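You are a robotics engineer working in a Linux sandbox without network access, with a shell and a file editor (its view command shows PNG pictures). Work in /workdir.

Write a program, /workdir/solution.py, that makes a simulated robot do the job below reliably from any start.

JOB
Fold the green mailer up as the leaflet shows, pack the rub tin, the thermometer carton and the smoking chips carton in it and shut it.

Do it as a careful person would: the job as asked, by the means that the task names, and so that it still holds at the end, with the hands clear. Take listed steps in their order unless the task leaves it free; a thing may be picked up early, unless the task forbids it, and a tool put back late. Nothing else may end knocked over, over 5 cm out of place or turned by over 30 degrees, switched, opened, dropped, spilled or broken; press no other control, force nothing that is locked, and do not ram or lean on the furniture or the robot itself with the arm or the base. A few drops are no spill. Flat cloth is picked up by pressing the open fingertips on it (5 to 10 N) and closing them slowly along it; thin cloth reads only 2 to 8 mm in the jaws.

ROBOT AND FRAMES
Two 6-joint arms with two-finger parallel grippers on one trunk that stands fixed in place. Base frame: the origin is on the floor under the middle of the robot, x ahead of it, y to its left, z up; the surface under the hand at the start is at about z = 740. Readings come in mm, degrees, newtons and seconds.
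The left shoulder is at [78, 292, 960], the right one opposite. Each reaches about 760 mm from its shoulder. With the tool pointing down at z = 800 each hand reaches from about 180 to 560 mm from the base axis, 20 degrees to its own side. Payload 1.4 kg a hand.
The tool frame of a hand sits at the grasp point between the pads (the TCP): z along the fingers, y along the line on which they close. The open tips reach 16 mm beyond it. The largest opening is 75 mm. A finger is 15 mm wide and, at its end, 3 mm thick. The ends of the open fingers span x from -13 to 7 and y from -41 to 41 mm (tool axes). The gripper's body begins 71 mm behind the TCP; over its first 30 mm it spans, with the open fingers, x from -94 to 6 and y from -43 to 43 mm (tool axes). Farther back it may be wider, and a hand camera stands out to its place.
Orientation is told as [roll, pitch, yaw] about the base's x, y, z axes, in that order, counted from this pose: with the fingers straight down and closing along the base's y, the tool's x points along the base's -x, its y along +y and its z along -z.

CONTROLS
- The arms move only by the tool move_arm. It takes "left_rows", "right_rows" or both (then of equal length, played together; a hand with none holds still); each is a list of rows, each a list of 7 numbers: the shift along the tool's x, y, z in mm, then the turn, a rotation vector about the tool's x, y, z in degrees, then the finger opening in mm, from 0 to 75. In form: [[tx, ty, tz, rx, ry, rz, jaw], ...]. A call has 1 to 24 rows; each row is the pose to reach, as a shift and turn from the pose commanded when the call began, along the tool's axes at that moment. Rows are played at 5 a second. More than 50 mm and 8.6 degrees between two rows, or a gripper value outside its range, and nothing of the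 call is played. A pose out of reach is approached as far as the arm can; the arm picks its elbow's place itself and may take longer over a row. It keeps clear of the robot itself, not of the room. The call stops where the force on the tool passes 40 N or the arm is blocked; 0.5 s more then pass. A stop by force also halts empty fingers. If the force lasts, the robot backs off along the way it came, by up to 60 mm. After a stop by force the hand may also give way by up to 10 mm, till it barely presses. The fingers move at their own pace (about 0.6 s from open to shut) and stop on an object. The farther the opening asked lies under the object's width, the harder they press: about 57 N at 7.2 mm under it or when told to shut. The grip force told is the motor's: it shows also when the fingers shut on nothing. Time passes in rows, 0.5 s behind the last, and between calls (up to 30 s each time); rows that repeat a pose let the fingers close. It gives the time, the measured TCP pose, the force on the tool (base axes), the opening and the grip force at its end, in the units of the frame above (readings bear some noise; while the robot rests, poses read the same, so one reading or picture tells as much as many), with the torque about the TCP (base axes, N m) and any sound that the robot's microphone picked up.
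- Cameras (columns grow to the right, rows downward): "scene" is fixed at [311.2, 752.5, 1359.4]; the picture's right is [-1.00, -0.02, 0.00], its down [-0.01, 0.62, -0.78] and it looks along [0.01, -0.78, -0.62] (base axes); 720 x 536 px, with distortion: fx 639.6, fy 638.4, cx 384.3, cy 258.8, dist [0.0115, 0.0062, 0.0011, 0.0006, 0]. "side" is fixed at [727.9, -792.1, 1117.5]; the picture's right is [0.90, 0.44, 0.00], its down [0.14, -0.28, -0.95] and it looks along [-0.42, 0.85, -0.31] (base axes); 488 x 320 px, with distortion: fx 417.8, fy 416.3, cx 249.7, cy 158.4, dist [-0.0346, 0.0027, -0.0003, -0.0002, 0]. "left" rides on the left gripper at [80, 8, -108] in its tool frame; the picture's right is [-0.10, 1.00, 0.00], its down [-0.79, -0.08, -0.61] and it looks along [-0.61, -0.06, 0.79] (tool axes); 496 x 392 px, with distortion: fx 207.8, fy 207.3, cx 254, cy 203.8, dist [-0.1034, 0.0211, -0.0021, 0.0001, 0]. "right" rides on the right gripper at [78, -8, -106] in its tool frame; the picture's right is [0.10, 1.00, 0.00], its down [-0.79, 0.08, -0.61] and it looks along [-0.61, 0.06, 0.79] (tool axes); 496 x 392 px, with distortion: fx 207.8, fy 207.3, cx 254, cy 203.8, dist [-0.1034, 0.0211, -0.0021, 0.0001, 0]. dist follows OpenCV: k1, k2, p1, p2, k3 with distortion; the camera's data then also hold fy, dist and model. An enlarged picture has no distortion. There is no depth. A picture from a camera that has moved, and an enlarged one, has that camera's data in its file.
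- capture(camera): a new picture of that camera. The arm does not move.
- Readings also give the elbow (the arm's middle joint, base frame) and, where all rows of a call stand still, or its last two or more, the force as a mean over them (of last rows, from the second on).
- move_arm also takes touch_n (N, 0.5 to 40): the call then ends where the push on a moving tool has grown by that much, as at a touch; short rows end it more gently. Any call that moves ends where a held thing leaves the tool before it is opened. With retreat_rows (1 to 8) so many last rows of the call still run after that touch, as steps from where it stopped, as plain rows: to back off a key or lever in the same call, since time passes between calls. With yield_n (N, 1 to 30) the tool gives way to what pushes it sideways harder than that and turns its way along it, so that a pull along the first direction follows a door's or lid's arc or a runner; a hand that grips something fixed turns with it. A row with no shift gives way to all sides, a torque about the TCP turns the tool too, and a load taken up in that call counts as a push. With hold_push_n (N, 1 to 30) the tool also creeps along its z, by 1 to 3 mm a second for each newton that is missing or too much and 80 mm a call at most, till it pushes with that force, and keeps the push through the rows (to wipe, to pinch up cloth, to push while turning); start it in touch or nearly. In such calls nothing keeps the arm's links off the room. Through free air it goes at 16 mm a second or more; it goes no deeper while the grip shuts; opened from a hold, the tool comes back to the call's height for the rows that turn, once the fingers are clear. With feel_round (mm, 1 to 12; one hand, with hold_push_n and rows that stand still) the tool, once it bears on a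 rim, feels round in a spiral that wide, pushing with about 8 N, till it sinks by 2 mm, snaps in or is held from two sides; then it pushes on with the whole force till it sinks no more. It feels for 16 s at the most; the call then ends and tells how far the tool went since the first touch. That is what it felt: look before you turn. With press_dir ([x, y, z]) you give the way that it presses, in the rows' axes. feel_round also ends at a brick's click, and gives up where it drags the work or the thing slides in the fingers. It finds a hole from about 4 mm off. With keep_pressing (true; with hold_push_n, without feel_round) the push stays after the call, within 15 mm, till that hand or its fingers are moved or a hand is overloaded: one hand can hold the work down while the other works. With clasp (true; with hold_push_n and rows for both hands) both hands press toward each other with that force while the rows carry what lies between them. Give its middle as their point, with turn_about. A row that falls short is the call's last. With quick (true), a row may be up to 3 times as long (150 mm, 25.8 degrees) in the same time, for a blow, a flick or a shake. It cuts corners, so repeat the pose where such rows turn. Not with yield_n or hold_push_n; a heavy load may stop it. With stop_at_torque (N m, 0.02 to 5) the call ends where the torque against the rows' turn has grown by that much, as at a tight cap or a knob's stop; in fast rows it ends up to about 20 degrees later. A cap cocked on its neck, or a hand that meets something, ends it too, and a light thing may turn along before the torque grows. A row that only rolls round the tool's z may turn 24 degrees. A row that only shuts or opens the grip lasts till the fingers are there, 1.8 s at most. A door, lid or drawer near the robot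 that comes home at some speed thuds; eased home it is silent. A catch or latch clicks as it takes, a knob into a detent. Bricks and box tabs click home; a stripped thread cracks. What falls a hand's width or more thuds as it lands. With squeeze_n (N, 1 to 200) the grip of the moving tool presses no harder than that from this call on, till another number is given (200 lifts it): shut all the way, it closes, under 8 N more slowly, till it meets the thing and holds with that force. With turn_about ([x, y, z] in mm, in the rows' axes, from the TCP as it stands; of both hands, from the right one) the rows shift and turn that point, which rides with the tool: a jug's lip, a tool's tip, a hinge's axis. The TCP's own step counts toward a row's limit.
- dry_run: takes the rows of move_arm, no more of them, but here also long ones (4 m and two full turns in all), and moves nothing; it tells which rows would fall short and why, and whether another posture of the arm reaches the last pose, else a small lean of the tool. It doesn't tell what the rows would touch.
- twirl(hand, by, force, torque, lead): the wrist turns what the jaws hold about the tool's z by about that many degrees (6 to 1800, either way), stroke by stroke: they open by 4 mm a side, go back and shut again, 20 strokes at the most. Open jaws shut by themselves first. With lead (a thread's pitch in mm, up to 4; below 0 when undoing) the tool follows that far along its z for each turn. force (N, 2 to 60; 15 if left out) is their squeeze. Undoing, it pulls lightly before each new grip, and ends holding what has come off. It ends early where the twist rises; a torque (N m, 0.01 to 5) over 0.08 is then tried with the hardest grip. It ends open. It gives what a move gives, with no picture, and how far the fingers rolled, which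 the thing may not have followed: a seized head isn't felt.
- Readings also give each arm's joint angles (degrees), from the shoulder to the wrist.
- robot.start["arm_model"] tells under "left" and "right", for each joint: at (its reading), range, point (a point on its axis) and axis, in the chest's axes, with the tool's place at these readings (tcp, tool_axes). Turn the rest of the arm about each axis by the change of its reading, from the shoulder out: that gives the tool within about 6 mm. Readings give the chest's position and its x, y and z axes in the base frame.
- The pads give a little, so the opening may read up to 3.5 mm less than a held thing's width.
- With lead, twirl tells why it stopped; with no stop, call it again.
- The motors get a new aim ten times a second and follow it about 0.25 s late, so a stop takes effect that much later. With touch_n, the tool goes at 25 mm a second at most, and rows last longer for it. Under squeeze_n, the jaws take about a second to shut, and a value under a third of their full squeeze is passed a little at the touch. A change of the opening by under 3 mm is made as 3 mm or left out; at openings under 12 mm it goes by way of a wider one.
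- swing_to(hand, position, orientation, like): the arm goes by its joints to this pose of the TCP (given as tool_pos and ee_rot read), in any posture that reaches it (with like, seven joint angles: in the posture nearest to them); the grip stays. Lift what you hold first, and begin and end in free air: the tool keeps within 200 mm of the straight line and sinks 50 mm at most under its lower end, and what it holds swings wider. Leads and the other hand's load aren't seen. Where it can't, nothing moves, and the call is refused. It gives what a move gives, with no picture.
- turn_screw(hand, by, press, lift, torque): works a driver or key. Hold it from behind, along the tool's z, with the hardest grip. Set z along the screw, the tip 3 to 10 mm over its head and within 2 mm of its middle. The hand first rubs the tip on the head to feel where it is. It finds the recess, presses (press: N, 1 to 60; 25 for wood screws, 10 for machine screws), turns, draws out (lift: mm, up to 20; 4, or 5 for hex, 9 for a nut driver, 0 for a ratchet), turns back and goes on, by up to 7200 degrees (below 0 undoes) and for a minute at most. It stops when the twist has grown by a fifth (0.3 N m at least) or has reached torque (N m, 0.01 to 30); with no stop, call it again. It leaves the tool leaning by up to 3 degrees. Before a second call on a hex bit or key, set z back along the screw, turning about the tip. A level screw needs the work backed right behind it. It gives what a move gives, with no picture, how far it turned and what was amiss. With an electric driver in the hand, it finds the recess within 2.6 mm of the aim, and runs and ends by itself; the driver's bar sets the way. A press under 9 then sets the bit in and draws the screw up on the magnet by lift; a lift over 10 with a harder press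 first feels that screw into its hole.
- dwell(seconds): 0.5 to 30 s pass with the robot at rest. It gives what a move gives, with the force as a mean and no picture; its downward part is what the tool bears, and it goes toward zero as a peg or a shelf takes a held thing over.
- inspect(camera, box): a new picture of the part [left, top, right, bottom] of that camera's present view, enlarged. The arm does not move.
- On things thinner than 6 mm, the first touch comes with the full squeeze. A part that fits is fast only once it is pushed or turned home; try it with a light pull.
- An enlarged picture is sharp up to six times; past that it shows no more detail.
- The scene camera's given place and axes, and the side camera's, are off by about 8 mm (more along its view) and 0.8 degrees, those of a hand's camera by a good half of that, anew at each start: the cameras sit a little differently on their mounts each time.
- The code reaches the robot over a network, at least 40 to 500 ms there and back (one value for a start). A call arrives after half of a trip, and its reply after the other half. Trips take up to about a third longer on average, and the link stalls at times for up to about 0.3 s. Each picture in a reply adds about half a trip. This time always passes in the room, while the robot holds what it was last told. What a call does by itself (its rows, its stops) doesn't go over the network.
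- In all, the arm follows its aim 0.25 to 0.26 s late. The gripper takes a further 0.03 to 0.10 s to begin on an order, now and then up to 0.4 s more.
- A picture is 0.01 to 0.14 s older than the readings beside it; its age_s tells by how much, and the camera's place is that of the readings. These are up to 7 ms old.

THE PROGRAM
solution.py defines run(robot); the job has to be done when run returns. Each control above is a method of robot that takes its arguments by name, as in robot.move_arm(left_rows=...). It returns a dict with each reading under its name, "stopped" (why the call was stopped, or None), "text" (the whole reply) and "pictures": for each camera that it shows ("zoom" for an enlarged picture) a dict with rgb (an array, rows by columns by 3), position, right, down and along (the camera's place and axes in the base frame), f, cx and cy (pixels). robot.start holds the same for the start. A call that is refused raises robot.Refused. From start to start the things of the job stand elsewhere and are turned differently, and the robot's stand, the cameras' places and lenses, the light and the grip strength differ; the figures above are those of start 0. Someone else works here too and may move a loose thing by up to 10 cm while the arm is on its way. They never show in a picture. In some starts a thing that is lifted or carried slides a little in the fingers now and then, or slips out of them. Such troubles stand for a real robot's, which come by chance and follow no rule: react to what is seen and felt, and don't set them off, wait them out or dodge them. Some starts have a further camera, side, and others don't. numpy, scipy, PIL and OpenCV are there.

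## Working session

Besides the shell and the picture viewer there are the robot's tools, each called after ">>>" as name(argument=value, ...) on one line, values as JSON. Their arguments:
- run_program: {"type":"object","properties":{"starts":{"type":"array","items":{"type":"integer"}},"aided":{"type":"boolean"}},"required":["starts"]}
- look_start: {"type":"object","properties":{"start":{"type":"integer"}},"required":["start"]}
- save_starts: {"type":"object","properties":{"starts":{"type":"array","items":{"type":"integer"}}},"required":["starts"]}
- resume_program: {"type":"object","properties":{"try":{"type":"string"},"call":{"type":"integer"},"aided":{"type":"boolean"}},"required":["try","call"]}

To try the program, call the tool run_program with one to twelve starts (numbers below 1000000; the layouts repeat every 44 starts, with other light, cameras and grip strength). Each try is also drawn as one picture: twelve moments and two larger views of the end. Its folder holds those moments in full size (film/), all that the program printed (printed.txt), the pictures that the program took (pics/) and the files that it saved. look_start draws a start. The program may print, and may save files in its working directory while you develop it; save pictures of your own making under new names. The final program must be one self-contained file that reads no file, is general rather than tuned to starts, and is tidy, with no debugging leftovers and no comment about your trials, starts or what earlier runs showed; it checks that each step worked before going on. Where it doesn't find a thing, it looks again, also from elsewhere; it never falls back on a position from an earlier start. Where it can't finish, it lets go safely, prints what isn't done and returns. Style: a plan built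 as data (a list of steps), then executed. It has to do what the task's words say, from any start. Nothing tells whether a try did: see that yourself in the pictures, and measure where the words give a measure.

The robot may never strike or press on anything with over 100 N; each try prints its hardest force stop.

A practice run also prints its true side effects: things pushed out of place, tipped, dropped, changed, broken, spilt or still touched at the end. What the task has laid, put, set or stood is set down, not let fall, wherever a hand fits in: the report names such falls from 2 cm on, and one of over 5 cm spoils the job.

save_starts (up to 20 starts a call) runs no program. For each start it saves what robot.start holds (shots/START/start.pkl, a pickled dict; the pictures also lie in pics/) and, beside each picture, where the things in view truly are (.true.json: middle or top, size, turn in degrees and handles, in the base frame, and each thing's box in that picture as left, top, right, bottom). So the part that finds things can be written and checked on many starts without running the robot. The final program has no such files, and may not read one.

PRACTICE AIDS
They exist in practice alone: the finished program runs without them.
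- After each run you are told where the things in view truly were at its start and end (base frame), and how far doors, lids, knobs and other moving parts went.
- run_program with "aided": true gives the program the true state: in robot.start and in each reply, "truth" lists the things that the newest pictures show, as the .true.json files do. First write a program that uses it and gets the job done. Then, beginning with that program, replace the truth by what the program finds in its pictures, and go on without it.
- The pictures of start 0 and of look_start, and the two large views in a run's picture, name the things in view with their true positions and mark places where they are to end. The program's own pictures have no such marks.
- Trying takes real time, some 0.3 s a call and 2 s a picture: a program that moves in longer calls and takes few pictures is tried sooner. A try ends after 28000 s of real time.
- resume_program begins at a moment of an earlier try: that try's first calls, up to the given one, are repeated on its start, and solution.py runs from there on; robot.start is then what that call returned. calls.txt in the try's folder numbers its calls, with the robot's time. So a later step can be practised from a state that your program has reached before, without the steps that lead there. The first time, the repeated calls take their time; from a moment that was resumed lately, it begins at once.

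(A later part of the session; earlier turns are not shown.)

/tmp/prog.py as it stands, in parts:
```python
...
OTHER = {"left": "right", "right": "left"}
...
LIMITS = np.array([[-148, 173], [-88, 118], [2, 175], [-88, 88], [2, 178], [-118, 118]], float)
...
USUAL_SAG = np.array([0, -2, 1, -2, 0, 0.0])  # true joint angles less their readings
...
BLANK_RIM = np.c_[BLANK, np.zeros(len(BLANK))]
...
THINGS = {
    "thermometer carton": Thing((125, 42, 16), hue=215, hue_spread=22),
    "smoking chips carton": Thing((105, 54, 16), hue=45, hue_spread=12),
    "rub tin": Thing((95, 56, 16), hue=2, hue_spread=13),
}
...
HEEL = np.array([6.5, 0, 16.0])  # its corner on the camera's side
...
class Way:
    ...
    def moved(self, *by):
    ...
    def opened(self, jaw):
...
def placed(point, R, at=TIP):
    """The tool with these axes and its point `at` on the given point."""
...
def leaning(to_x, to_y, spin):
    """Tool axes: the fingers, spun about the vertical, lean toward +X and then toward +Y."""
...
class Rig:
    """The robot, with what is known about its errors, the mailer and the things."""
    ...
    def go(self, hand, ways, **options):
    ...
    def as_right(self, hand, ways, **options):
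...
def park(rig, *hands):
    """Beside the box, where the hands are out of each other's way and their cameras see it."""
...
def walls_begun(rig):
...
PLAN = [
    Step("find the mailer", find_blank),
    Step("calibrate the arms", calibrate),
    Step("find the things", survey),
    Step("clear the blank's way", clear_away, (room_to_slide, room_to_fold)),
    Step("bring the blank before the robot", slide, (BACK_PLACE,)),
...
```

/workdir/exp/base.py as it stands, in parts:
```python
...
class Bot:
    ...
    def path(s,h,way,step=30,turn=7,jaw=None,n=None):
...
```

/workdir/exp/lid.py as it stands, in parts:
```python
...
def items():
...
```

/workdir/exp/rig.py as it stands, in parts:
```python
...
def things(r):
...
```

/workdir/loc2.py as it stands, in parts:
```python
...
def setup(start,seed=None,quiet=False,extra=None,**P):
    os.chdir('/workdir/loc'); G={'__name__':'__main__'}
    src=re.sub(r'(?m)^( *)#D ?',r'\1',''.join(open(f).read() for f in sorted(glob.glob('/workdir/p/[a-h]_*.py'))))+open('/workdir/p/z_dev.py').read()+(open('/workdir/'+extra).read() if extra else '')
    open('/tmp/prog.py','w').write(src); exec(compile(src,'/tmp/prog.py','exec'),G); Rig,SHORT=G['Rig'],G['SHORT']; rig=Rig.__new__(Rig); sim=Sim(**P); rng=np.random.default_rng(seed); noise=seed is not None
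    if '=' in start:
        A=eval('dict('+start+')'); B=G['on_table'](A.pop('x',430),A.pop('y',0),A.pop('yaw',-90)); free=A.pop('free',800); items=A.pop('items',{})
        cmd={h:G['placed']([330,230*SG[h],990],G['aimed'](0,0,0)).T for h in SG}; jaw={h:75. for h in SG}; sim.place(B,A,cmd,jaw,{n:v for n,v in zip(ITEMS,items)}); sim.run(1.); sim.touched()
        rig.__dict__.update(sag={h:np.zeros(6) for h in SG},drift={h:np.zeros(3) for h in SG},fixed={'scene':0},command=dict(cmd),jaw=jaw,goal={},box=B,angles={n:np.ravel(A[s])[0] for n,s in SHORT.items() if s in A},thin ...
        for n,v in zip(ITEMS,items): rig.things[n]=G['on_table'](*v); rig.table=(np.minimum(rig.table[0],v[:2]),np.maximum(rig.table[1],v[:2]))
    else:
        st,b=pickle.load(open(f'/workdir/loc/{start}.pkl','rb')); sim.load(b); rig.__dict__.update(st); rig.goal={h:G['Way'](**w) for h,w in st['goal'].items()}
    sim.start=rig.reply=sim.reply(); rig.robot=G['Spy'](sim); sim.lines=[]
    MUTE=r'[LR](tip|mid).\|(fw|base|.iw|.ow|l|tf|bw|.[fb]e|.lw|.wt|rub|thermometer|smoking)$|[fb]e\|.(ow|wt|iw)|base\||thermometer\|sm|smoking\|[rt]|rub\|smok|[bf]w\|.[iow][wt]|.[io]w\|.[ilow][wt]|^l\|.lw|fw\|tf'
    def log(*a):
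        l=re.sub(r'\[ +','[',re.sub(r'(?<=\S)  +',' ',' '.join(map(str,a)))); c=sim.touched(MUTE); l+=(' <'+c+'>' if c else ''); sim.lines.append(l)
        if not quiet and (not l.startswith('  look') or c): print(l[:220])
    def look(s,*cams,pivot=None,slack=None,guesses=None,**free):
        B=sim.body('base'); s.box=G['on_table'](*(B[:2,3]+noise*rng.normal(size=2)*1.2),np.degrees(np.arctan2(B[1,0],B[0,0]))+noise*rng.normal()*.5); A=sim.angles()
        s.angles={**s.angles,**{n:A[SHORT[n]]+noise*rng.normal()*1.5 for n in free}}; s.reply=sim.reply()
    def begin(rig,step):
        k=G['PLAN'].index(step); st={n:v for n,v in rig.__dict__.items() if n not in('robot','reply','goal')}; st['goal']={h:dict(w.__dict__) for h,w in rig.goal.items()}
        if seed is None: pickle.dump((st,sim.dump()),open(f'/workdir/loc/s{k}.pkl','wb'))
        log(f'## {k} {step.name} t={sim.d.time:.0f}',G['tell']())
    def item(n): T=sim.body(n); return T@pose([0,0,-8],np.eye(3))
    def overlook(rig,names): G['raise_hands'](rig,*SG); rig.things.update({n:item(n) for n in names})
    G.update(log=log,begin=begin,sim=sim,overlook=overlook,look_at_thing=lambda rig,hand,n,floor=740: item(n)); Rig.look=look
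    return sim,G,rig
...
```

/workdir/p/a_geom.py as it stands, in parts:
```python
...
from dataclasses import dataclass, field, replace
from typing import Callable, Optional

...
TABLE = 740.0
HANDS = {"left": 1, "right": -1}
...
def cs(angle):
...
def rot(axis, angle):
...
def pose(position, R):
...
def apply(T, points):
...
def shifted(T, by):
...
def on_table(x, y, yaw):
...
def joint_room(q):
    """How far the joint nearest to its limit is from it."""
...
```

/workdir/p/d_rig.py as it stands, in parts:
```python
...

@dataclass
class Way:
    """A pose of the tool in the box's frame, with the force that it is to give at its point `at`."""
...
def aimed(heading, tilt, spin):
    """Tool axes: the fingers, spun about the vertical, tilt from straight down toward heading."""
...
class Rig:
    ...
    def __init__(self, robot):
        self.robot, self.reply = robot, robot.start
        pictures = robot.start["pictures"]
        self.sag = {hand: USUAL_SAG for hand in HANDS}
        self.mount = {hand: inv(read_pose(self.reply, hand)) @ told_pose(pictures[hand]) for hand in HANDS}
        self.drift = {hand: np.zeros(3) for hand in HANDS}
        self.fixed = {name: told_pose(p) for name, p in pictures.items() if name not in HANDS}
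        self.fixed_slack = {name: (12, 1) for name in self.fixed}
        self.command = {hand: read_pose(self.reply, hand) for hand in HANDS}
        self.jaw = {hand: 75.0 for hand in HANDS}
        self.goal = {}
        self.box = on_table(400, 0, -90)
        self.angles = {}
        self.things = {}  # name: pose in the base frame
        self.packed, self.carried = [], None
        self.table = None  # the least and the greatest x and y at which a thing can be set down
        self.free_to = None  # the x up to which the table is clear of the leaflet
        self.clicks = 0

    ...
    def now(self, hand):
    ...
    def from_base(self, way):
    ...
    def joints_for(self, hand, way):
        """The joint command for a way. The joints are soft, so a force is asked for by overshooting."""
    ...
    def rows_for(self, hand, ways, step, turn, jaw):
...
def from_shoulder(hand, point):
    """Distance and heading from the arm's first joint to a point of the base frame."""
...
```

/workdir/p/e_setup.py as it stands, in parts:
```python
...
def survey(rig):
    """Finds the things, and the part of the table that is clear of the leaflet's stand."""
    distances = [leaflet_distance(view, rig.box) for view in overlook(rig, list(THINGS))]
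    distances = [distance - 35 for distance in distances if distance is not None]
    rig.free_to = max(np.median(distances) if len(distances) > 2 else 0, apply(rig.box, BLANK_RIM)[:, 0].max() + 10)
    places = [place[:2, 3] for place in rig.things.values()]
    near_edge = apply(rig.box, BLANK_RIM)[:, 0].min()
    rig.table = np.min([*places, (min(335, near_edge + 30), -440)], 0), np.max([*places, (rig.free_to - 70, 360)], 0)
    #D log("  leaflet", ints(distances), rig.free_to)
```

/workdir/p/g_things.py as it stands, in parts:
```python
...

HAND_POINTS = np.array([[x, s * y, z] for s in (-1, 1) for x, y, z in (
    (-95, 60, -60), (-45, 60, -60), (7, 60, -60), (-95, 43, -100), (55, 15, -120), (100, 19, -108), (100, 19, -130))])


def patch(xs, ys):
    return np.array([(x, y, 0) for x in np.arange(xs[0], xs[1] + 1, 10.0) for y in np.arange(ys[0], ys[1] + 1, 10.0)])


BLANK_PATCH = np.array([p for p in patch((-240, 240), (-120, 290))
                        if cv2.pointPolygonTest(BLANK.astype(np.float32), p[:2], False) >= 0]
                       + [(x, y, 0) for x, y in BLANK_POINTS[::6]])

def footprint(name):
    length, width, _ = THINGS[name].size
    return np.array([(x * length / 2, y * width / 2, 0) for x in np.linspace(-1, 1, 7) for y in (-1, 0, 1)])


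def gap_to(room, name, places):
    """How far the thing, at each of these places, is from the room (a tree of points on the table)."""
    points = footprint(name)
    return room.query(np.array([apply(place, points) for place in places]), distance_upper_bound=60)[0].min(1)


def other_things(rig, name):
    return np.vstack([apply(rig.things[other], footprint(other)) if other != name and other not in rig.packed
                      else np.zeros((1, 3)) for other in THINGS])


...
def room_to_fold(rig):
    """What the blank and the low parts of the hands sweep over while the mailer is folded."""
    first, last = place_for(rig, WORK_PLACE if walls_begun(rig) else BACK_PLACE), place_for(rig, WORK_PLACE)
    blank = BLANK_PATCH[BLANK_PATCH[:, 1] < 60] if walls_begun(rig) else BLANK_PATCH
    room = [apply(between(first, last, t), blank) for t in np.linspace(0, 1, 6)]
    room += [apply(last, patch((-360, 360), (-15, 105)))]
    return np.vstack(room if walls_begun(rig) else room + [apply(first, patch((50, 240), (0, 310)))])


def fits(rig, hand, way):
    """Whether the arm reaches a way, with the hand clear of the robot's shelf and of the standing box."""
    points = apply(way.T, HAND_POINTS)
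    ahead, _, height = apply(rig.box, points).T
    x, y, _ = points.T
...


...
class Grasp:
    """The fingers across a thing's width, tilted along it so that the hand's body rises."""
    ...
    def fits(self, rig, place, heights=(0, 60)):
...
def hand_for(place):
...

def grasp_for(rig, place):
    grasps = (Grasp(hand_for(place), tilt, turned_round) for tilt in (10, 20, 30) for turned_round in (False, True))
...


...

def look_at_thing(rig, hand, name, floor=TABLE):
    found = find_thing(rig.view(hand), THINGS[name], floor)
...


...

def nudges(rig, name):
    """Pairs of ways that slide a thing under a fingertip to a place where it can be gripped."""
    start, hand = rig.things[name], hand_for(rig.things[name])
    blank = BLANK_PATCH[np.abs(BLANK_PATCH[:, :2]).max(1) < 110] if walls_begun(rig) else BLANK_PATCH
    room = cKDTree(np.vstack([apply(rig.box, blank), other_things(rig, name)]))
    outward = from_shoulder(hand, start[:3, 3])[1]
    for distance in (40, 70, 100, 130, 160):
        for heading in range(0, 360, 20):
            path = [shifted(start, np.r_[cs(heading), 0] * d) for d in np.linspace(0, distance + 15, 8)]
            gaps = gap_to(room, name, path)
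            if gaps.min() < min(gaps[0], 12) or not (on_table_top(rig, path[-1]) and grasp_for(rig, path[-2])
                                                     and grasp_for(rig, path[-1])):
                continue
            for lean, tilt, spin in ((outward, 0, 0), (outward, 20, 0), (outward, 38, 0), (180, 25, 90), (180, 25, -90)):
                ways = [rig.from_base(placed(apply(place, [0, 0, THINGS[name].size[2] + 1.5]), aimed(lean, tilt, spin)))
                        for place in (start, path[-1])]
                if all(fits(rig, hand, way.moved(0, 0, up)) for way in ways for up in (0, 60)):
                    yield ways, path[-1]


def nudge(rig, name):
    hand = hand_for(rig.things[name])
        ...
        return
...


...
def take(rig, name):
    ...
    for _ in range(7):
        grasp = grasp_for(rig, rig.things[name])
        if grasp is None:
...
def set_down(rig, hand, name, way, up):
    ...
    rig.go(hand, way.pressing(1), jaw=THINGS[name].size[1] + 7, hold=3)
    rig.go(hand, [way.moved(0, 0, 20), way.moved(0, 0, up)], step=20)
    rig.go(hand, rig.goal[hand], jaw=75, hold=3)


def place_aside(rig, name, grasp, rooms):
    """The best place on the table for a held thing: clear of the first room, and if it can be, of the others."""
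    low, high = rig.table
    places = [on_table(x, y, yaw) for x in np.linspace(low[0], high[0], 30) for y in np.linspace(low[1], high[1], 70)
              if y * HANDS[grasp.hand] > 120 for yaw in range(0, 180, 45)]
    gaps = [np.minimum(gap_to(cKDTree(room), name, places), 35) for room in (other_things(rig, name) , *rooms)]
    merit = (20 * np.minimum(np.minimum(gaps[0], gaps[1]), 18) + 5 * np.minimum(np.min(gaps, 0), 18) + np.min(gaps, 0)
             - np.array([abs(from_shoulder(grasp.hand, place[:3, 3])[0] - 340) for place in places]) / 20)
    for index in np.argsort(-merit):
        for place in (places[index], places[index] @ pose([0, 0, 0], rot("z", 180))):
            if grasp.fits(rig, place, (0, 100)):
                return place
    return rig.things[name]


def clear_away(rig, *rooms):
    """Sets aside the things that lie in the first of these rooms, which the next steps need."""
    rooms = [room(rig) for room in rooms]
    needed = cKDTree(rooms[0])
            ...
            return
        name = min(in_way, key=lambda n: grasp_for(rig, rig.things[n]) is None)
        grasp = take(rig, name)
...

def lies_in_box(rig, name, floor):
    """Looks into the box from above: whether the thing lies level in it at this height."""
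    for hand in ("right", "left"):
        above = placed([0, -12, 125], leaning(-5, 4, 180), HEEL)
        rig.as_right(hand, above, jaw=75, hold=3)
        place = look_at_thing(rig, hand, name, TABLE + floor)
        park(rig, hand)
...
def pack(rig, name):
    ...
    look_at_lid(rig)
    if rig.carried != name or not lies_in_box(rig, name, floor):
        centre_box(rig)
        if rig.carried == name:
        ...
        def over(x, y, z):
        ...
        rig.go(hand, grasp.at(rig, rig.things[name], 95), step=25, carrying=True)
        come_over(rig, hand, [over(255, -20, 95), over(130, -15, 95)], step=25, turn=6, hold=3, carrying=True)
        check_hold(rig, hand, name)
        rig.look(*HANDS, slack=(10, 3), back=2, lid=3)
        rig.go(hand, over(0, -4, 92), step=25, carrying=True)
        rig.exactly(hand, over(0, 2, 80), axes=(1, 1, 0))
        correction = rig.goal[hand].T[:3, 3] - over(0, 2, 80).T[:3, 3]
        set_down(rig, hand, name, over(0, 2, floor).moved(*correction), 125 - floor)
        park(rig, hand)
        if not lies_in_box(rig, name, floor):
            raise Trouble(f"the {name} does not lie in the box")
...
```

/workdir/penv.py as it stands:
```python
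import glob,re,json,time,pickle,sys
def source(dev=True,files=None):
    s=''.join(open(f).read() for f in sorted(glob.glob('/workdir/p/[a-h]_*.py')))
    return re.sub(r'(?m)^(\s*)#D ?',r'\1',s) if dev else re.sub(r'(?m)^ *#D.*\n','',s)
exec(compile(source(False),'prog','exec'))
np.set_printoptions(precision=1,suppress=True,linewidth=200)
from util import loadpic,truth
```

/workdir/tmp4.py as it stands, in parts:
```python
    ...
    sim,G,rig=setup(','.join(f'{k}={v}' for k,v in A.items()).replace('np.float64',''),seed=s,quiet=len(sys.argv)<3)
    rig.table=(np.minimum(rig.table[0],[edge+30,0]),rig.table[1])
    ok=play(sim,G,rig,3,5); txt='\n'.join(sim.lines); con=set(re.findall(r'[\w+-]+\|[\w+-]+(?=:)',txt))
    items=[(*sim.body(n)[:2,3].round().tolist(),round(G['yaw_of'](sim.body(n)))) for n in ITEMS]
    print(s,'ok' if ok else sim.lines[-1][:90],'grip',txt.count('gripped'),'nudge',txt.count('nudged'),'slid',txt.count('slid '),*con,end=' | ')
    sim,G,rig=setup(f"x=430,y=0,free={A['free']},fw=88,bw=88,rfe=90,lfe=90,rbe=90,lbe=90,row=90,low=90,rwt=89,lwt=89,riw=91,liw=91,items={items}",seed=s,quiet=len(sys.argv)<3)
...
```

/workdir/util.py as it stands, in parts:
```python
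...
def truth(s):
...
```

```bash
cd /workdir && python3 - <<'E'
s=open('p/g_things.py').read()
s=s.replace('''    rig.go(hand, [way.moved(0, 0, 20), way.moved(0, 0, up)], step=20)
    rig.go(hand, rig.goal[hand], jaw=75, hold=3)
''','''    rig.go(hand, [way.moved(0, 0, 20), way.moved(0, 0, up)], step=20)
''')
s=s.replace('''def lies_in_box(rig, name, floor):''','''def lies_in_box(rig, name, floor, first):''').replace('''    for hand in ("right", "left"):
        above = placed([0, -12, 125], leaning(-5, 4, 180), HEEL)
        rig.as_right(hand, above, jaw=75, hold=3)
''','''    above = placed([0, -20, 115], leaning(-5, 6, 180), HEEL)
    for hand in (first, OTHER[first]):
        rig.as_right(hand, [above, above.opened(75)], hold=3)
''').replace("not lies_in_box(rig, name, floor):\n        centre","not lies_in_box(rig, name, floor, \"right\"):\n        centre").replace('''.moved(*correction), 125 - floor)
        park(rig, hand)
        if not lies_in_box(rig, name, floor):''','''.moved(*correction), 85 - floor)
        if not lies_in_box(rig, name, floor, hand):''').replace("(other_things(rig, name) , *rooms)","(other_things(rig, name), *rooms)")
open('p/g_things.py','w').write(s)
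E
(python3 tmp4.py "range(0,44,2)" > loc/a.txt 2>&1 &) ; python3 tmp4.py "range(1,44,2)" > loc/b.txt 2>&1 & sleep 560; cat /workdir/loc/a.txt /workdir/loc/b.txt | sort -n | cut -c1-200
```

```text
0 ok grip 1 nudge 0 slid 1 | ok nudge 1 Lroot+|l
1 ok grip 3 nudge 0 slid 2 | ok nudge 0 Lroot+|tf Lroot+|l
2 ok grip 2 nudge 2 slid 1 | ok nudge 0 Lroot+|l
3 ok grip 2 nudge 0 slid 1 | ok nudge 1 Rroot+|fw Lroot+|l
4 ok grip 2 nudge 0 slid 1 | ok nudge 0 Lroot+|l
5 ok grip 1 nudge 0 slid 1 | ok nudge 1 Lroot-|fw Lroot+|l
6 ok grip 3 nudge 1 slid 1 | ok nudge 1 Lroot+|l
7 ok grip 2 nudge 0 slid 1 | ok nudge 2 Lroot+|l
8 ok grip 2 nudge 0 slid 2 |   TROUBLE the left arm does not reach [407. 368. 860.] {} nudge 1 Lroot+|l
9 ok grip 2 nudge 0 slid 1 | ok nudge 0 Lroot+|l
10 ok grip 2 nudge 0 slid 1 | ok nudge 0 Lroot+|l
11 ok grip 3 nudge 0 slid 1 | ok nudge 0 Lroot+|l
12 ok grip 1 nudge 0 slid 2 | ok nudge 0 Lroot+|l
13 ok grip 1 nudge 0 slid 1 |   TROUBLE no hand gets at the smoking chips carton {} nudge 0
14 ok grip 4 nudge 0 slid 1 | ok nudge 0 Lroot+|l
15 ok grip 3 nudge 0 slid 1 | ok nudge 0 Rroot+|fw Lroot+|l
16 ok grip 2 nudge 1 slid 1 | ok nudge 0 Lroot+|l Lroot-|fw
17 ok grip 2 nudge 0 slid 1 | ok nudge 0 Lroot+|l
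18 ok grip 2 nudge 0 slid 1 | ok nudge 0 Lroot+|l
19 ok grip 2 nudge 0 slid 1 | ok nudge 1 Lroot+|l
20   TROUBLE no hand gets at the rub tin {} grip 0 nudge 0 slid 0 | ok nudge 1 Lroot+|l Rroot+|fw
21 ok grip 3 nudge 0 slid 1 | ok nudge 0 Lroot+|l
22 ok grip 2 nudge 0 slid 1 | ok nudge 0 Lroot+|l Lroot+|tf
23 ok grip 3 nudge 0 slid 3 | ok nudge 0 Lroot+|l
24 ok grip 3 nudge 0 slid 3 |   TROUBLE the smoking chips carton is not in the fingers {} nudge 0
25 ok grip 2 nudge 1 slid 1 | ok nudge 0 Lroot+|l
26 ok grip 2 nudge 0 slid 1 | ok nudge 1 Lroot+|l Lroot+|tf
27 ok grip 2 nudge 1 slid 2 |   TROUBLE the right arm does not reach [415. -432. 860.] {} nudge 1
28 ok grip 1 nudge 0 slid 1 |   TROUBLE the smoking chips carton is not in the fingers {} nudge 0
29 ok grip 3 nudge 0 slid 1 | ok nudge 0 Lroot+|l
30 ok grip 2 nudge 0 slid 2 | ok nudge 0 Lroot+|l
31 ok grip 2 nudge 0 slid 1 | ok nudge 0 Lroot+|l
32 ok grip 3 nudge 0 slid 1 |   TROUBLE the rub tin does not keep its place {x=421} nudge 0 Lroot+|l
33 ok grip 2 nudge 0 slid 1 | ok nudge 0 Lroot+|l
34 ok grip 2 nudge 0 slid 1 | ok nudge 0 Lroot+|l
35 ok grip 3 nudge 1 slid 2 | ok nudge 0 Lroot+|l
36 ok grip 4 nudge 0 slid 1 | ok nudge 0 Lroot+|l
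37 ok grip 2 nudge 0 slid 1 | ok nudge 0 Lroot+|l
38 ok grip 2 nudge 1 slid 1 | ok nudge 0 Lroot-|fw Lroot+|l Rroot+|fw
39 ok grip 2 nudge 0 slid 1 |   TROUBLE no hand gets at the rub tin {} nudge 0 Lroot+|l
```

```bash
cd /workdir && sleep 45; cat loc/a.txt loc/b.txt | sort -n | tail -4 | cut -c1-150; sed -i "s/    sim,G,rig=setup(f\"x=430/    print(items) if len(sys.argv)>2 else 0\n    sim,G,rig=setup(f\"x=430/" tmp4.py; (python3 tmp4.py "[13,20,24]" v > loc/a.txt 2>&1 &) ; python3 tmp4.py "[28,32,39]" v > loc/b.txt 2>&1; sleep 5; cat loc/a.txt loc/b.txt | grep -B2 -E "TROUBLE.*\}( <.*>)?$|\[\(" | grep -v "^## [456]\|^END\|^--" | cut -c1-170
```

```text
40 ok grip 2 nudge 0 slid 1 | ok nudge 0 Lroot+|l
41 ok grip 3 nudge 0 slid 1 | ok nudge 0 Lroot+|l
42 ok grip 2 nudge 0 slid 1 | ok nudge 0 Lroot+|l Lroot+|tf
43 ok grip 2 nudge 0 slid 1 | ok nudge 1 Lroot+|l
13 ok grip 1 nudge 0 slid 1 | [(293.0, -405.0, -121), (296.0, 360.0, -135), (323.0, 327.0, 46)]
  down r 7,1,11 e 1,-3,1 F -1,0,3 w42 {x=428}
## 18 pack the smoking chips carton t=50 {}
  TROUBLE no hand gets at the smoking chips carton {}
  TROUBLE no hand gets at the smoking chips carton {} nudge 0
## 3 clear the blank's way t=1 {x=420 y=-9 yaw=91}
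  TROUBLE no hand gets at the rub tin {}
20   TROUBLE no hand gets at the rub tin {} grip 0 nudge 0 slid 0 | [(340.0, -394.0, -120), (392.0, 338.0, 57), (220.0, 265.0, -161)]
24 ok grip 3 nudge 0 slid 3 | [(376.0, -416.0, -180), (365.0, 336.0, 90), (350.0, 359.0, 90)]
## 18 pack the smoking chips carton t=36 {}
  gripped l -329,-46,20 e -1,31,17 F 0,-1,10 w44 {}
  TROUBLE the smoking chips carton is not in the fingers {}
28 ok grip 1 nudge 0 slid 1 | [(608.0, -301.0, 2), (339.0, 347.0, 135), (330.0, 348.0, -103)]
## 18 pack the smoking chips carton t=38 {}
  gripped l -344,-99,28 e 5,3,25 F 0,-2,29 w57 {}
  TROUBLE the smoking chips carton is not in the fingers {}
32 ok grip 3 nudge 0 slid 1 | [(559.0, -474.0, 129), (341.0, 360.0, 90), (356.0, 335.0, 90)]
  down l -7,1,27 e -1,-3,1 F 1,1,3 w54 {x=425}
## 19 pack the rub tin t=86 {} <Lroot+|l:2>
  TROUBLE the rub tin does not keep its place {x=421}
39 ok grip 2 nudge 0 slid 1 | [(368.0, -439.0, -45), (342.0, 359.0, 90), (203.0, 327.0, -116)]
  down l -6,1,27 e 0,-2,2 F 1,1,3 w54 {x=426}
## 19 pack the rub tin t=83 {} <Lroot+|l:1>
  TROUBLE no hand gets at the rub tin {}
```

```bash
cd /workdir && python3 - <<'E'
import sys; sys.path.insert(0,'.')
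from util import truth
import collections
o=collections.defaultdict(list)
for s in range(48):
    for n,t in truth(s).items():
        if 'centre' in t and n not in('green mailer','rub tin','thermometer carton','smoking chips carton'): o[n].append((round(t['centre'][1]),round(t['centre'][0]),s))
for n,v in o.items(): print(n,len(v),sorted(v,key=lambda a:abs(a[0]))[:6])
E
python3 grid.py v/g.png 3 400 shots/13/pics/000_scene.png shots/28/pics/000_scene.png shots/32/pics/000_scene.png shots/20/pics/000_scene.png shots/35/pics/000_scene.png shots/7/pics/000_scene.png
```

```text
green mailer right back ear 43 [(-8, 424, 34), (9, 489, 42), (22, 509, 24), (-27, 536, 17), (-34, 434, 33), (-45, 335, 18)]
green mailer right outer wall 44 [(-14, 505, 35), (-33, 363, 21), (-37, 415, 42), (-44, 280, 27), (-49, 261, 10), (-50, 347, 34)]
green mailer right wall top 44 [(7, 477, 23), (-56, 332, 21), (-58, 243, 27), (-73, 429, 42), (75, 235, 12), (-82, 257, 1)]
green mailer right lid wing 26 [(23, 409, 12), (-47, 303, 23), (48, 427, 24), (-89, 349, 35), (-91, 398, 11), (94, 246, 20)]
green mailer left inner wall 32 [(60, 318, 9), (74, 335, 6), (85, 227, 25), (91, 276, 22), (95, 229, 39), (100, 291, 14)]
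green mailer left wall top 35 [(26, 334, 9), (37, 328, 6), (47, 226, 25), (53, 271, 22), (60, 242, 39), (63, 284, 14)]
green mailer back wall 42 [(-2, 539, 19), (3, 471, 16), (-11, 377, 13), (-12, 333, 20), (23, 322, 11), (-23, 377, 40)]
green mailer right inner wall 40 [(45, 213, 12), (45, 478, 23), (-72, 208, 27), (-78, 301, 21), (-87, 220, 1), (-87, 220, 45)]
green mailer left outer wall 42 [(-1, 322, 6), (9, 226, 25), (-10, 350, 9), (15, 265, 22), (21, 405, 38), (23, 255, 39)]
green mailer left back ear 28 [(-5, 360, 14), (-9, 311, 25), (11, 435, 9), (-13, 348, 22), (19, 424, 47), (-32, 403, 6)]
green mailer lid 20 [(-14, 248, 20), (17, 407, 11), (-31, 412, 4), (-35, 409, 0), (-35, 409, 44), (-53, 388, 24)]
green mailer right front ear 39 [(5, 193, 10), (9, 301, 1), (9, 301, 45), (-10, 338, 29), (-17, 343, 32), (-31, 265, 26)]
control knob 5 [(488, 545, 2), (488, 595, 38), (538, 545, 35), (638, 495, 1), (638, 578, 45)]
green mailer front wall 35 [(5, 325, 5), (6, 318, 41), (10, 297, 16), (-10, 342, 36), (-11, 229, 33), (-13, 195, 7)]
knob bezel 2 [(722, 495, 1), (722, 495, 45)]
green mailer left front ear 30 [(-2, 235, 6), (-7, 140, 25), (7, 320, 38), (10, 178, 22), (23, 191, 14), (24, 273, 30)]
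green mailer left lid wing 13 [(-14, 397, 25), (42, 515, 9), (73, 417, 44), (96, 636, 19), (-120, 562, 27), (-122, 252, 20)]
green mailer tuck flap 7 [(-16, 166, 20), (-24, 312, 24), (-105, 499, 43), (-152, 217, 23), (-218, 306, 35), (-235, 491, 27)]
```

View /workdir/v/g.png

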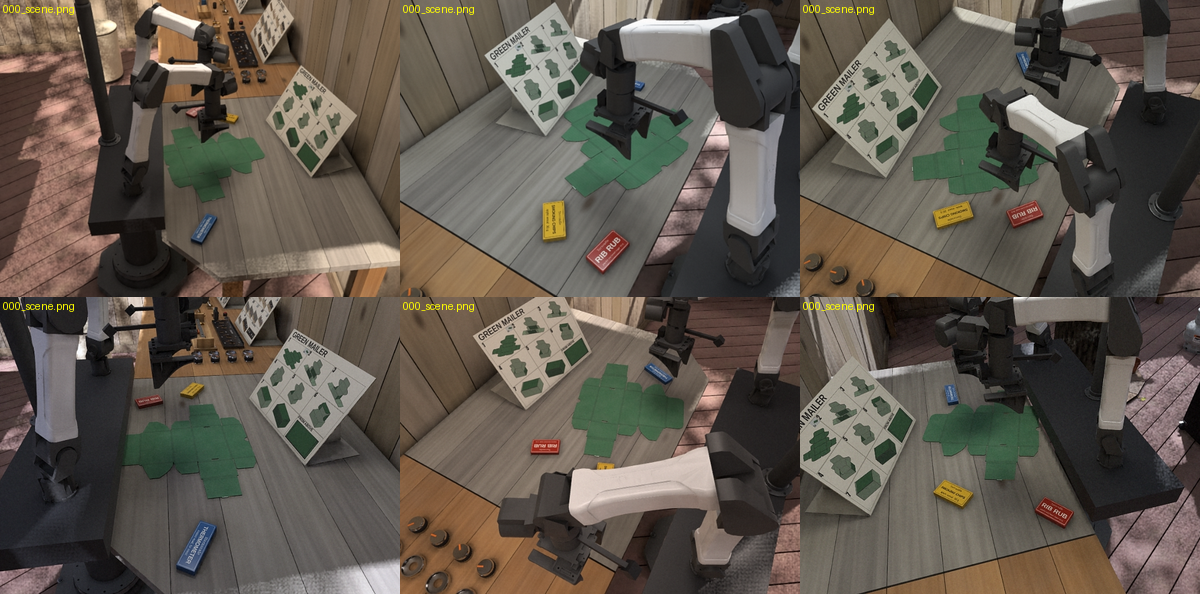

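```bash
cd /workdir && python3 - <<'E'
s=open('p/g_things.py').read()
def rep(a,b,new):
    global s
    i=s.index(a); j=s.index(b,i); s=s[:i]+new+s[j:]
rep('HAND_POINTS =','def patch','''HAND_POINTS = np.array([[x, s * y, z] for s in (-1, 1) for x, y, z in (
    (-95, 60, -60), (-45, 60, -60), (7, 60, -60), (-95, 43, -100), (55, 15, -120), (100, 19, -108),
    (100, 19, -130), (0, 40, 16))])
TABLE_SIDE = 432.0  # things are set down no farther out than this


''')
rep('def footprint','def gap_to','''def footprint(name, count=7):
    length, width, _ = THINGS[name].size
    return np.array([(x * length / 2, y * width / 2, 0)
                     for x in np.linspace(-1, 1, count) for y in np.linspace(-1, 1, count // 2)])


''')
s=s.replace('''apply(rig.things[other], footprint(other)) if other''','''apply(rig.things[other], footprint(other, 21)) if other''').replace("patch((-360, 360), (-15, 105))","patch((-355, 355), (-15, 105))")
rep('def fits(rig','@dataclass','''def fits(rig, hand, way, margin=7):
    """Whether the arm reaches a way, with the hand clear of the robot's shelf and of the standing box."""
    points = apply(way.T, HAND_POINTS)
    ahead, _, height = apply(rig.box, points).T
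    x, y, z = points.T
    at_shelf = (ahead < 175 + margin) & (height < TABLE + 138 + margin)
    at_walls = (np.abs(x) < 110 + margin) & (np.abs(y) < 65 + margin) & (z < 80)
    at_lid = (np.abs(x) < 150 + margin) & (np.abs(y - 60) < 25 + margin) & (z < 250)
    if at_shelf.any() or walls_begun(rig) and (at_walls | at_lid).any():
        return False
    return joint_room(rig.joints_for(hand, way)) > margin


''')
rep('def grasp_for','def look_at_thing','''def grasp_for(rig, name, place):
    """A way to grip the thing at this place, or None."""
    beside = apply(place, [[0, s * (THINGS[name].size[1] / 2 + 10), 0] for s in (-1, 1)])
    if cKDTree(other_things(rig, name)).query(beside)[0].min() < 12:
        return None
    grasps = (Grasp(hand_for(place), tilt, turned_round) for tilt in (10, 20, 30) for turned_round in (False, True))
    return next((grasp for grasp in grasps if grasp.fits(rig, place, (0, 100))), None)


def come_over(rig, hand, ways, **options):
    """Goes to ways over the table, by a detour if the box or a joint's stop is in the straight way."""
    here, side = rig.now(hand).T, -HANDS[hand]
    axes = here[:3, :3], ways[0].T[:3, :3], leaning(0, 20, 90)
    for detour in [[], *([Way(pose([side * x, y, z], R))] for z in (max(here[2, 3], 110), 170)
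                         for x in (265, 320, 220) for y in (-20, -80) for R in axes)]:
        if all(fits(rig, hand, way) for way in detour) and all(
                fits(rig, hand, rig.from_base(Way(T)), 2) for T, _ in rig.rows_for(hand, detour + ways[:1], 25, 10, 0)[1:]):
            rig.go(hand, detour + ways, **options)
            return
    rig.go(hand, ways, **options)


''')
rep('def nudges','def nudge(','''def nudges(rig, name):
    """Pairs of ways that slide a thing under a fingertip to a place where it can be gripped."""
    start, hand = rig.things[name], hand_for(rig.things[name])
    blank = apply(rig.box, BLANK_PATCH[np.abs(BLANK_PATCH).max(1) < 110] if walls_begun(rig) else BLANK_PATCH)
    outward = from_shoulder(hand, start[:3, 3])[1]
    leans = [(outward, tilt, 0) for tilt in (0, 20, 38)] + [(180, tilt, spin) for tilt in (25, 40) for spin in (90, -90)]
    for room in (cKDTree(np.vstack([blank, other_things(rig, name)])), cKDTree(blank)):
        for distance, heading in product(range(55, 200, 30), range(0, 360, 20)):
            path = [shifted(start, np.r_[cs(heading), 0] * d) for d in np.linspace(0, distance, 9)]
            gaps, (x, y, _) = gap_to(room, name, path), path[-1][:3, 3]
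            if (gaps.min() < min(gaps[0], 12) or x < rig.free_from or abs(y) > max(400, abs(start[1, 3]) - 20)
                    or not all(grasp_for(rig, name, place) for place in path[-2:])):
                continue
            for lean in leans:
                ways = [rig.from_base(placed(apply(place, [0, 0, THINGS[name].size[2] + 1.5]), aimed(*lean)))
                        for place in (start, path[-1])]
                if all(fits(rig, hand, way.moved(0, 0, up)) for way in ways for up in (0, 110)):
                    yield ways, path[-1]


''')
s=s.replace("grasp = grasp_for(rig, rig.things[name])","grasp = grasp_for(rig, name, rig.things[name])").replace("grasp_for(rig, rig.things[n])","grasp_for(rig, n, rig.things[n])")
rep('def place_aside','def clear_away','''def place_aside(rig, name, grasp, rooms):
    """The best place on the table for a held thing: clear of the first room, and if it can be, of the others."""
    places = [on_table(x, HANDS[grasp.hand] * y, yaw) for x, y, yaw in product(
        np.arange(rig.free_from, rig.free_to - 60, 12), range(405, 120, -12), range(0, 180, 45))]
    places = [place for place in places if np.abs(apply(place, footprint(name))[:, 1]).max() <= TABLE_SIDE + 2]
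    apart_from_things = gap_to(cKDTree(other_things(rig, name)), name, places)
    gaps = [gap_to(cKDTree(room), name, places) for room in rooms]
    off_best_reach = np.abs([from_shoulder(grasp.hand, place[:3, 3])[0] - 350 for place in places])
    merit = (100 * np.minimum(apart_from_things, 24) + 20 * np.minimum(gaps[0], 18) + 5 * np.minimum(np.min(gaps, 0), 18)
             + np.minimum(np.min(gaps, 0), 30) - off_best_reach / 20)
    for index in np.argsort(-merit):
        for place in (places[index], places[index] @ pose([0, 0, 0], rot("z", 180))):
            if grasp.fits(rig, place, (0, 100)):
                return place
    return rig.things[name]


''')
s=s.replace('''        come_over(rig, hand, [over(255, -20, 95), over(130, -15, 95)], step=25''','''        come_over(rig, hand, [over(170, -30, 95), over(130, -25, 95)], step=25''')
s=s.replace("rig.go(hand, over(0, -4, 92), step=25, carrying=True)","rig.go(hand, over(0, -12, 92), step=25, carrying=True)")
open('p/g_things.py','w').write(s)
s=open('p/d_rig.py').read()
s=s.replace('''        self.table = None  # the least and the greatest x and y at which a thing can be set down
''','').replace('''        self.free_to = None  # the x up to which the table is clear of the leaflet
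''','''        self.free_from = None  # the x from which on the table bears a thing
        self.free_to = None  # the x up to which the table is clear of the leaflet
''')
open('p/d_rig.py','w').write(s)
s=open('p/e_setup.py').read()
rep('    places = [place[:2, 3]','    #D log("  leaflet"','''    rig.free_from = np.clip(apply(rig.box, BLANK_RIM)[:, 0].min() + 100, 270, 360)
''')
open('p/e_setup.py','w').write(s)
s=open('p/a_geom.py').read()
s=s.replace("from typing","from itertools import product\nfrom typing")
open('p/a_geom.py','w').write(s)
s=open('loc2.py').read()
s=s.replace("table=(np.array([335.,-440]),np.array([free-70.,360])),","free_from=360,").replace("; rig.table=(np.minimum(rig.table[0],v[:2]),np.maximum(rig.table[1],v[:2]))","")
open('loc2.py','w').write(s)
s=open('tmp4.py').read()
s=s.replace("rig.table=(np.minimum(rig.table[0],[edge+30,0]),rig.table[1])","rig.free_from=np.clip(edge+100,270,360)").replace("    print(s,'ok'","    print(s,*[f'{i[0]:.0f},{i[1]:.0f}' for i in items[1:]],'ok'")
open('tmp4.py','w').write(s)
E
(python3 tmp4.py "[8,13,20,24,27,6,14,12]" > loc/a.txt 2>&1 &) ; python3 tmp4.py "[28,32,39,2,7,36,10,42]" > loc/b.txt 2>&1; sleep 20; cat loc/a.txt loc/b.txt | cut -c1-200
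```

```text
8 392,404 262,367 ok grip 2 nudge 0 slid 2 | ok nudge 1 Lroot+|l
13 436,405 323,328 ok grip 1 nudge 0 slid 1 | ok nudge 0 Lroot+|l
20 328,322 304,404 ok grip 2 nudge 1 slid 3 | ok nudge 1 Lroot+|l Rroot+|fw
24 463,405 356,380 ok grip 3 nudge 0 slid 3 | ok nudge 0 Lroot+|l Lroot+|tf
27 352,380 269,381 ok grip 2 nudge 1 slid 2 | ok nudge 1 Lroot+|l
6 328,321 340,404 ok grip 3 nudge 1 slid 1 | ok nudge 0 Lroot+|l
14 352,380 269,379 ok grip 3 nudge 0 slid 1 | ok nudge 0 Lroot+|l
28 442,404 330,348 ok grip 1 nudge 0 slid 1 | ok nudge 0 Lroot+|l
32 358,382 466,405 ok grip 2 nudge 0 slid 1 | ok nudge 0 Lroot+|tf Lroot+|l
39 352,380 203,327 ok grip 2 nudge 0 slid 1 |   TROUBLE no hand gets at the rub tin {} nudge 0 Lroot+|l
2 350,380 601,370 ok grip 2 nudge 2 slid 1 | ok nudge 0 Lroot+|l
7 352,380 231,351 ok grip 2 nudge 0 slid 1 | ok nudge 2 Lroot+|l
36 347,381 454,405 ok grip 3 nudge 0 slid 1 | ok nudge 0 Lroot+|l
10 269,381 374,375 ok grip 2 nudge 0 slid 1 | ok nudge 0 Lroot+|l
42 317,380 405,456 ok grip 2 nudge 0 slid 1 | ok nudge 0 Lroot+|tf Lroot+|l
```

```bash
cd /workdir && cat > tmp1.py <<'E'
exec(open('penv.py').read())
rig=Rig.__new__(Rig); rig.sag={h:USUAL_SAG for h in HANDS}; rig.drift={h:np.zeros(3) for h in HANDS}; rig.box=on_table(430,0,-90); rig.angles={'back':88}
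for p in ([203,327],[190,327],[203,420],[203,200]):
  print(p)
  for lean in [(180,t,s) for t in (15,25,40) for s in (90,-90)]+[(180,20,0),(180,35,0)]:
    o=[]
    for up in (0,60,110):
        w=rig.from_base(placed([*p,757+up],aimed(*lean))); q=rig.joints_for('left',w); P=apply(rig.box@w.T,HAND_POINTS); P=P[P[:,2]<885]
        o.append(f"{joint_room(q):.0f}j{np.minimum(q-LIMITS[:,0],LIMITS[:,1]-q).argmin()+1}/{P[:,0].min() if len(P) else 999:.0f}")
    print('  ',lean,*o,end='')
  print()
E
python3 tmp1.py
```

```text
[203, 327]
   (180, 15, 90) 29j3/164 34j3/164 21j4/164   (180, 15, -90) 27j3/164 32j3/164 20j4/164   (180, 25, 90) 38j3/167 28j4/167 15j4/167   (180, 25, -90) 32j6/167 27j4/167 14j4/167   (180, 40, 90) 29j4/172 17j4/172 6j4/234   (180, 40, -90) 29j4/172 17j4/172 5j4/234   (180, 20, 0) 41j3/203 33j4/203 21j4/203   (180, 35, 0) 33j4/203 22j4/203 12j4/203
[190, 327]
   (180, 15, 90) 26j3/151 32j3/151 21j4/151   (180, 15, -90) 24j3/151 29j3/151 19j4/151   (180, 25, 90) 35j3/154 29j4/154 15j4/154   (180, 25, -90) 32j6/154 28j4/154 14j4/154   (180, 40, 90) 31j4/159 18j4/159 7j4/221   (180, 40, -90) 31j4/159 18j4/159 6j4/221   (180, 20, 0) 38j3/190 34j4/190 21j4/190   (180, 35, 0) 35j4/190 24j4/190 13j4/190
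[203, 420]
   (180, 15, 90) 40j3/164 36j4/164 24j4/164   (180, 15, -90) 7j6/164 7j6/164 7j6/164   (180, 25, 90) 42j4/167 28j4/167 17j4/167   (180, 25, -90) 11j6/167 11j6/167 11j6/167   (180, 40, 90) 27j4/172 16j4/172 6j4/234   (180, 40, -90) 15j6/172 15j6/172 6j4/234   (180, 20, 0) 46j4/203 33j4/203 21j4/203   (180, 35, 0) 32j4/203 21j4/203 11j4/203
[203, 200]
   (180, 15, 90) 12j6/164 12j6/164 12j6/164   (180, 15, -90) 37j3/164 36j4/164 23j4/164   (180, 25, 90) 15j6/167 15j6/167 15j4/167   (180, 25, -90) 42j4/167 28j4/167 16j4/167   (180, 40, 90) 19j6/172 17j4/172 6j4/234   (180, 40, -90) 27j4/172 16j4/172 6j4/234   (180, 20, 0) 46j3/203 33j4/203 21j4/203   (180, 35, 0) 32j4/203 21j4/203 11j4/203
```

```bash
cd /workdir && python3 - <<'E'
s=open('p/g_things.py').read()
s=s.replace("[(180, tilt, spin) for tilt in (25, 40) for spin in (90, -90)]","[(180, tilt, 0) for tilt in (20, 30)]")
open('p/g_things.py','w').write(s)
E
python3 tmp4.py "[39]"
./build.py dev
```

```text
39 352,380 203,327 ok grip 2 nudge 0 slid 1 | ok nudge 1 Lroot+|l
2090 lines
```

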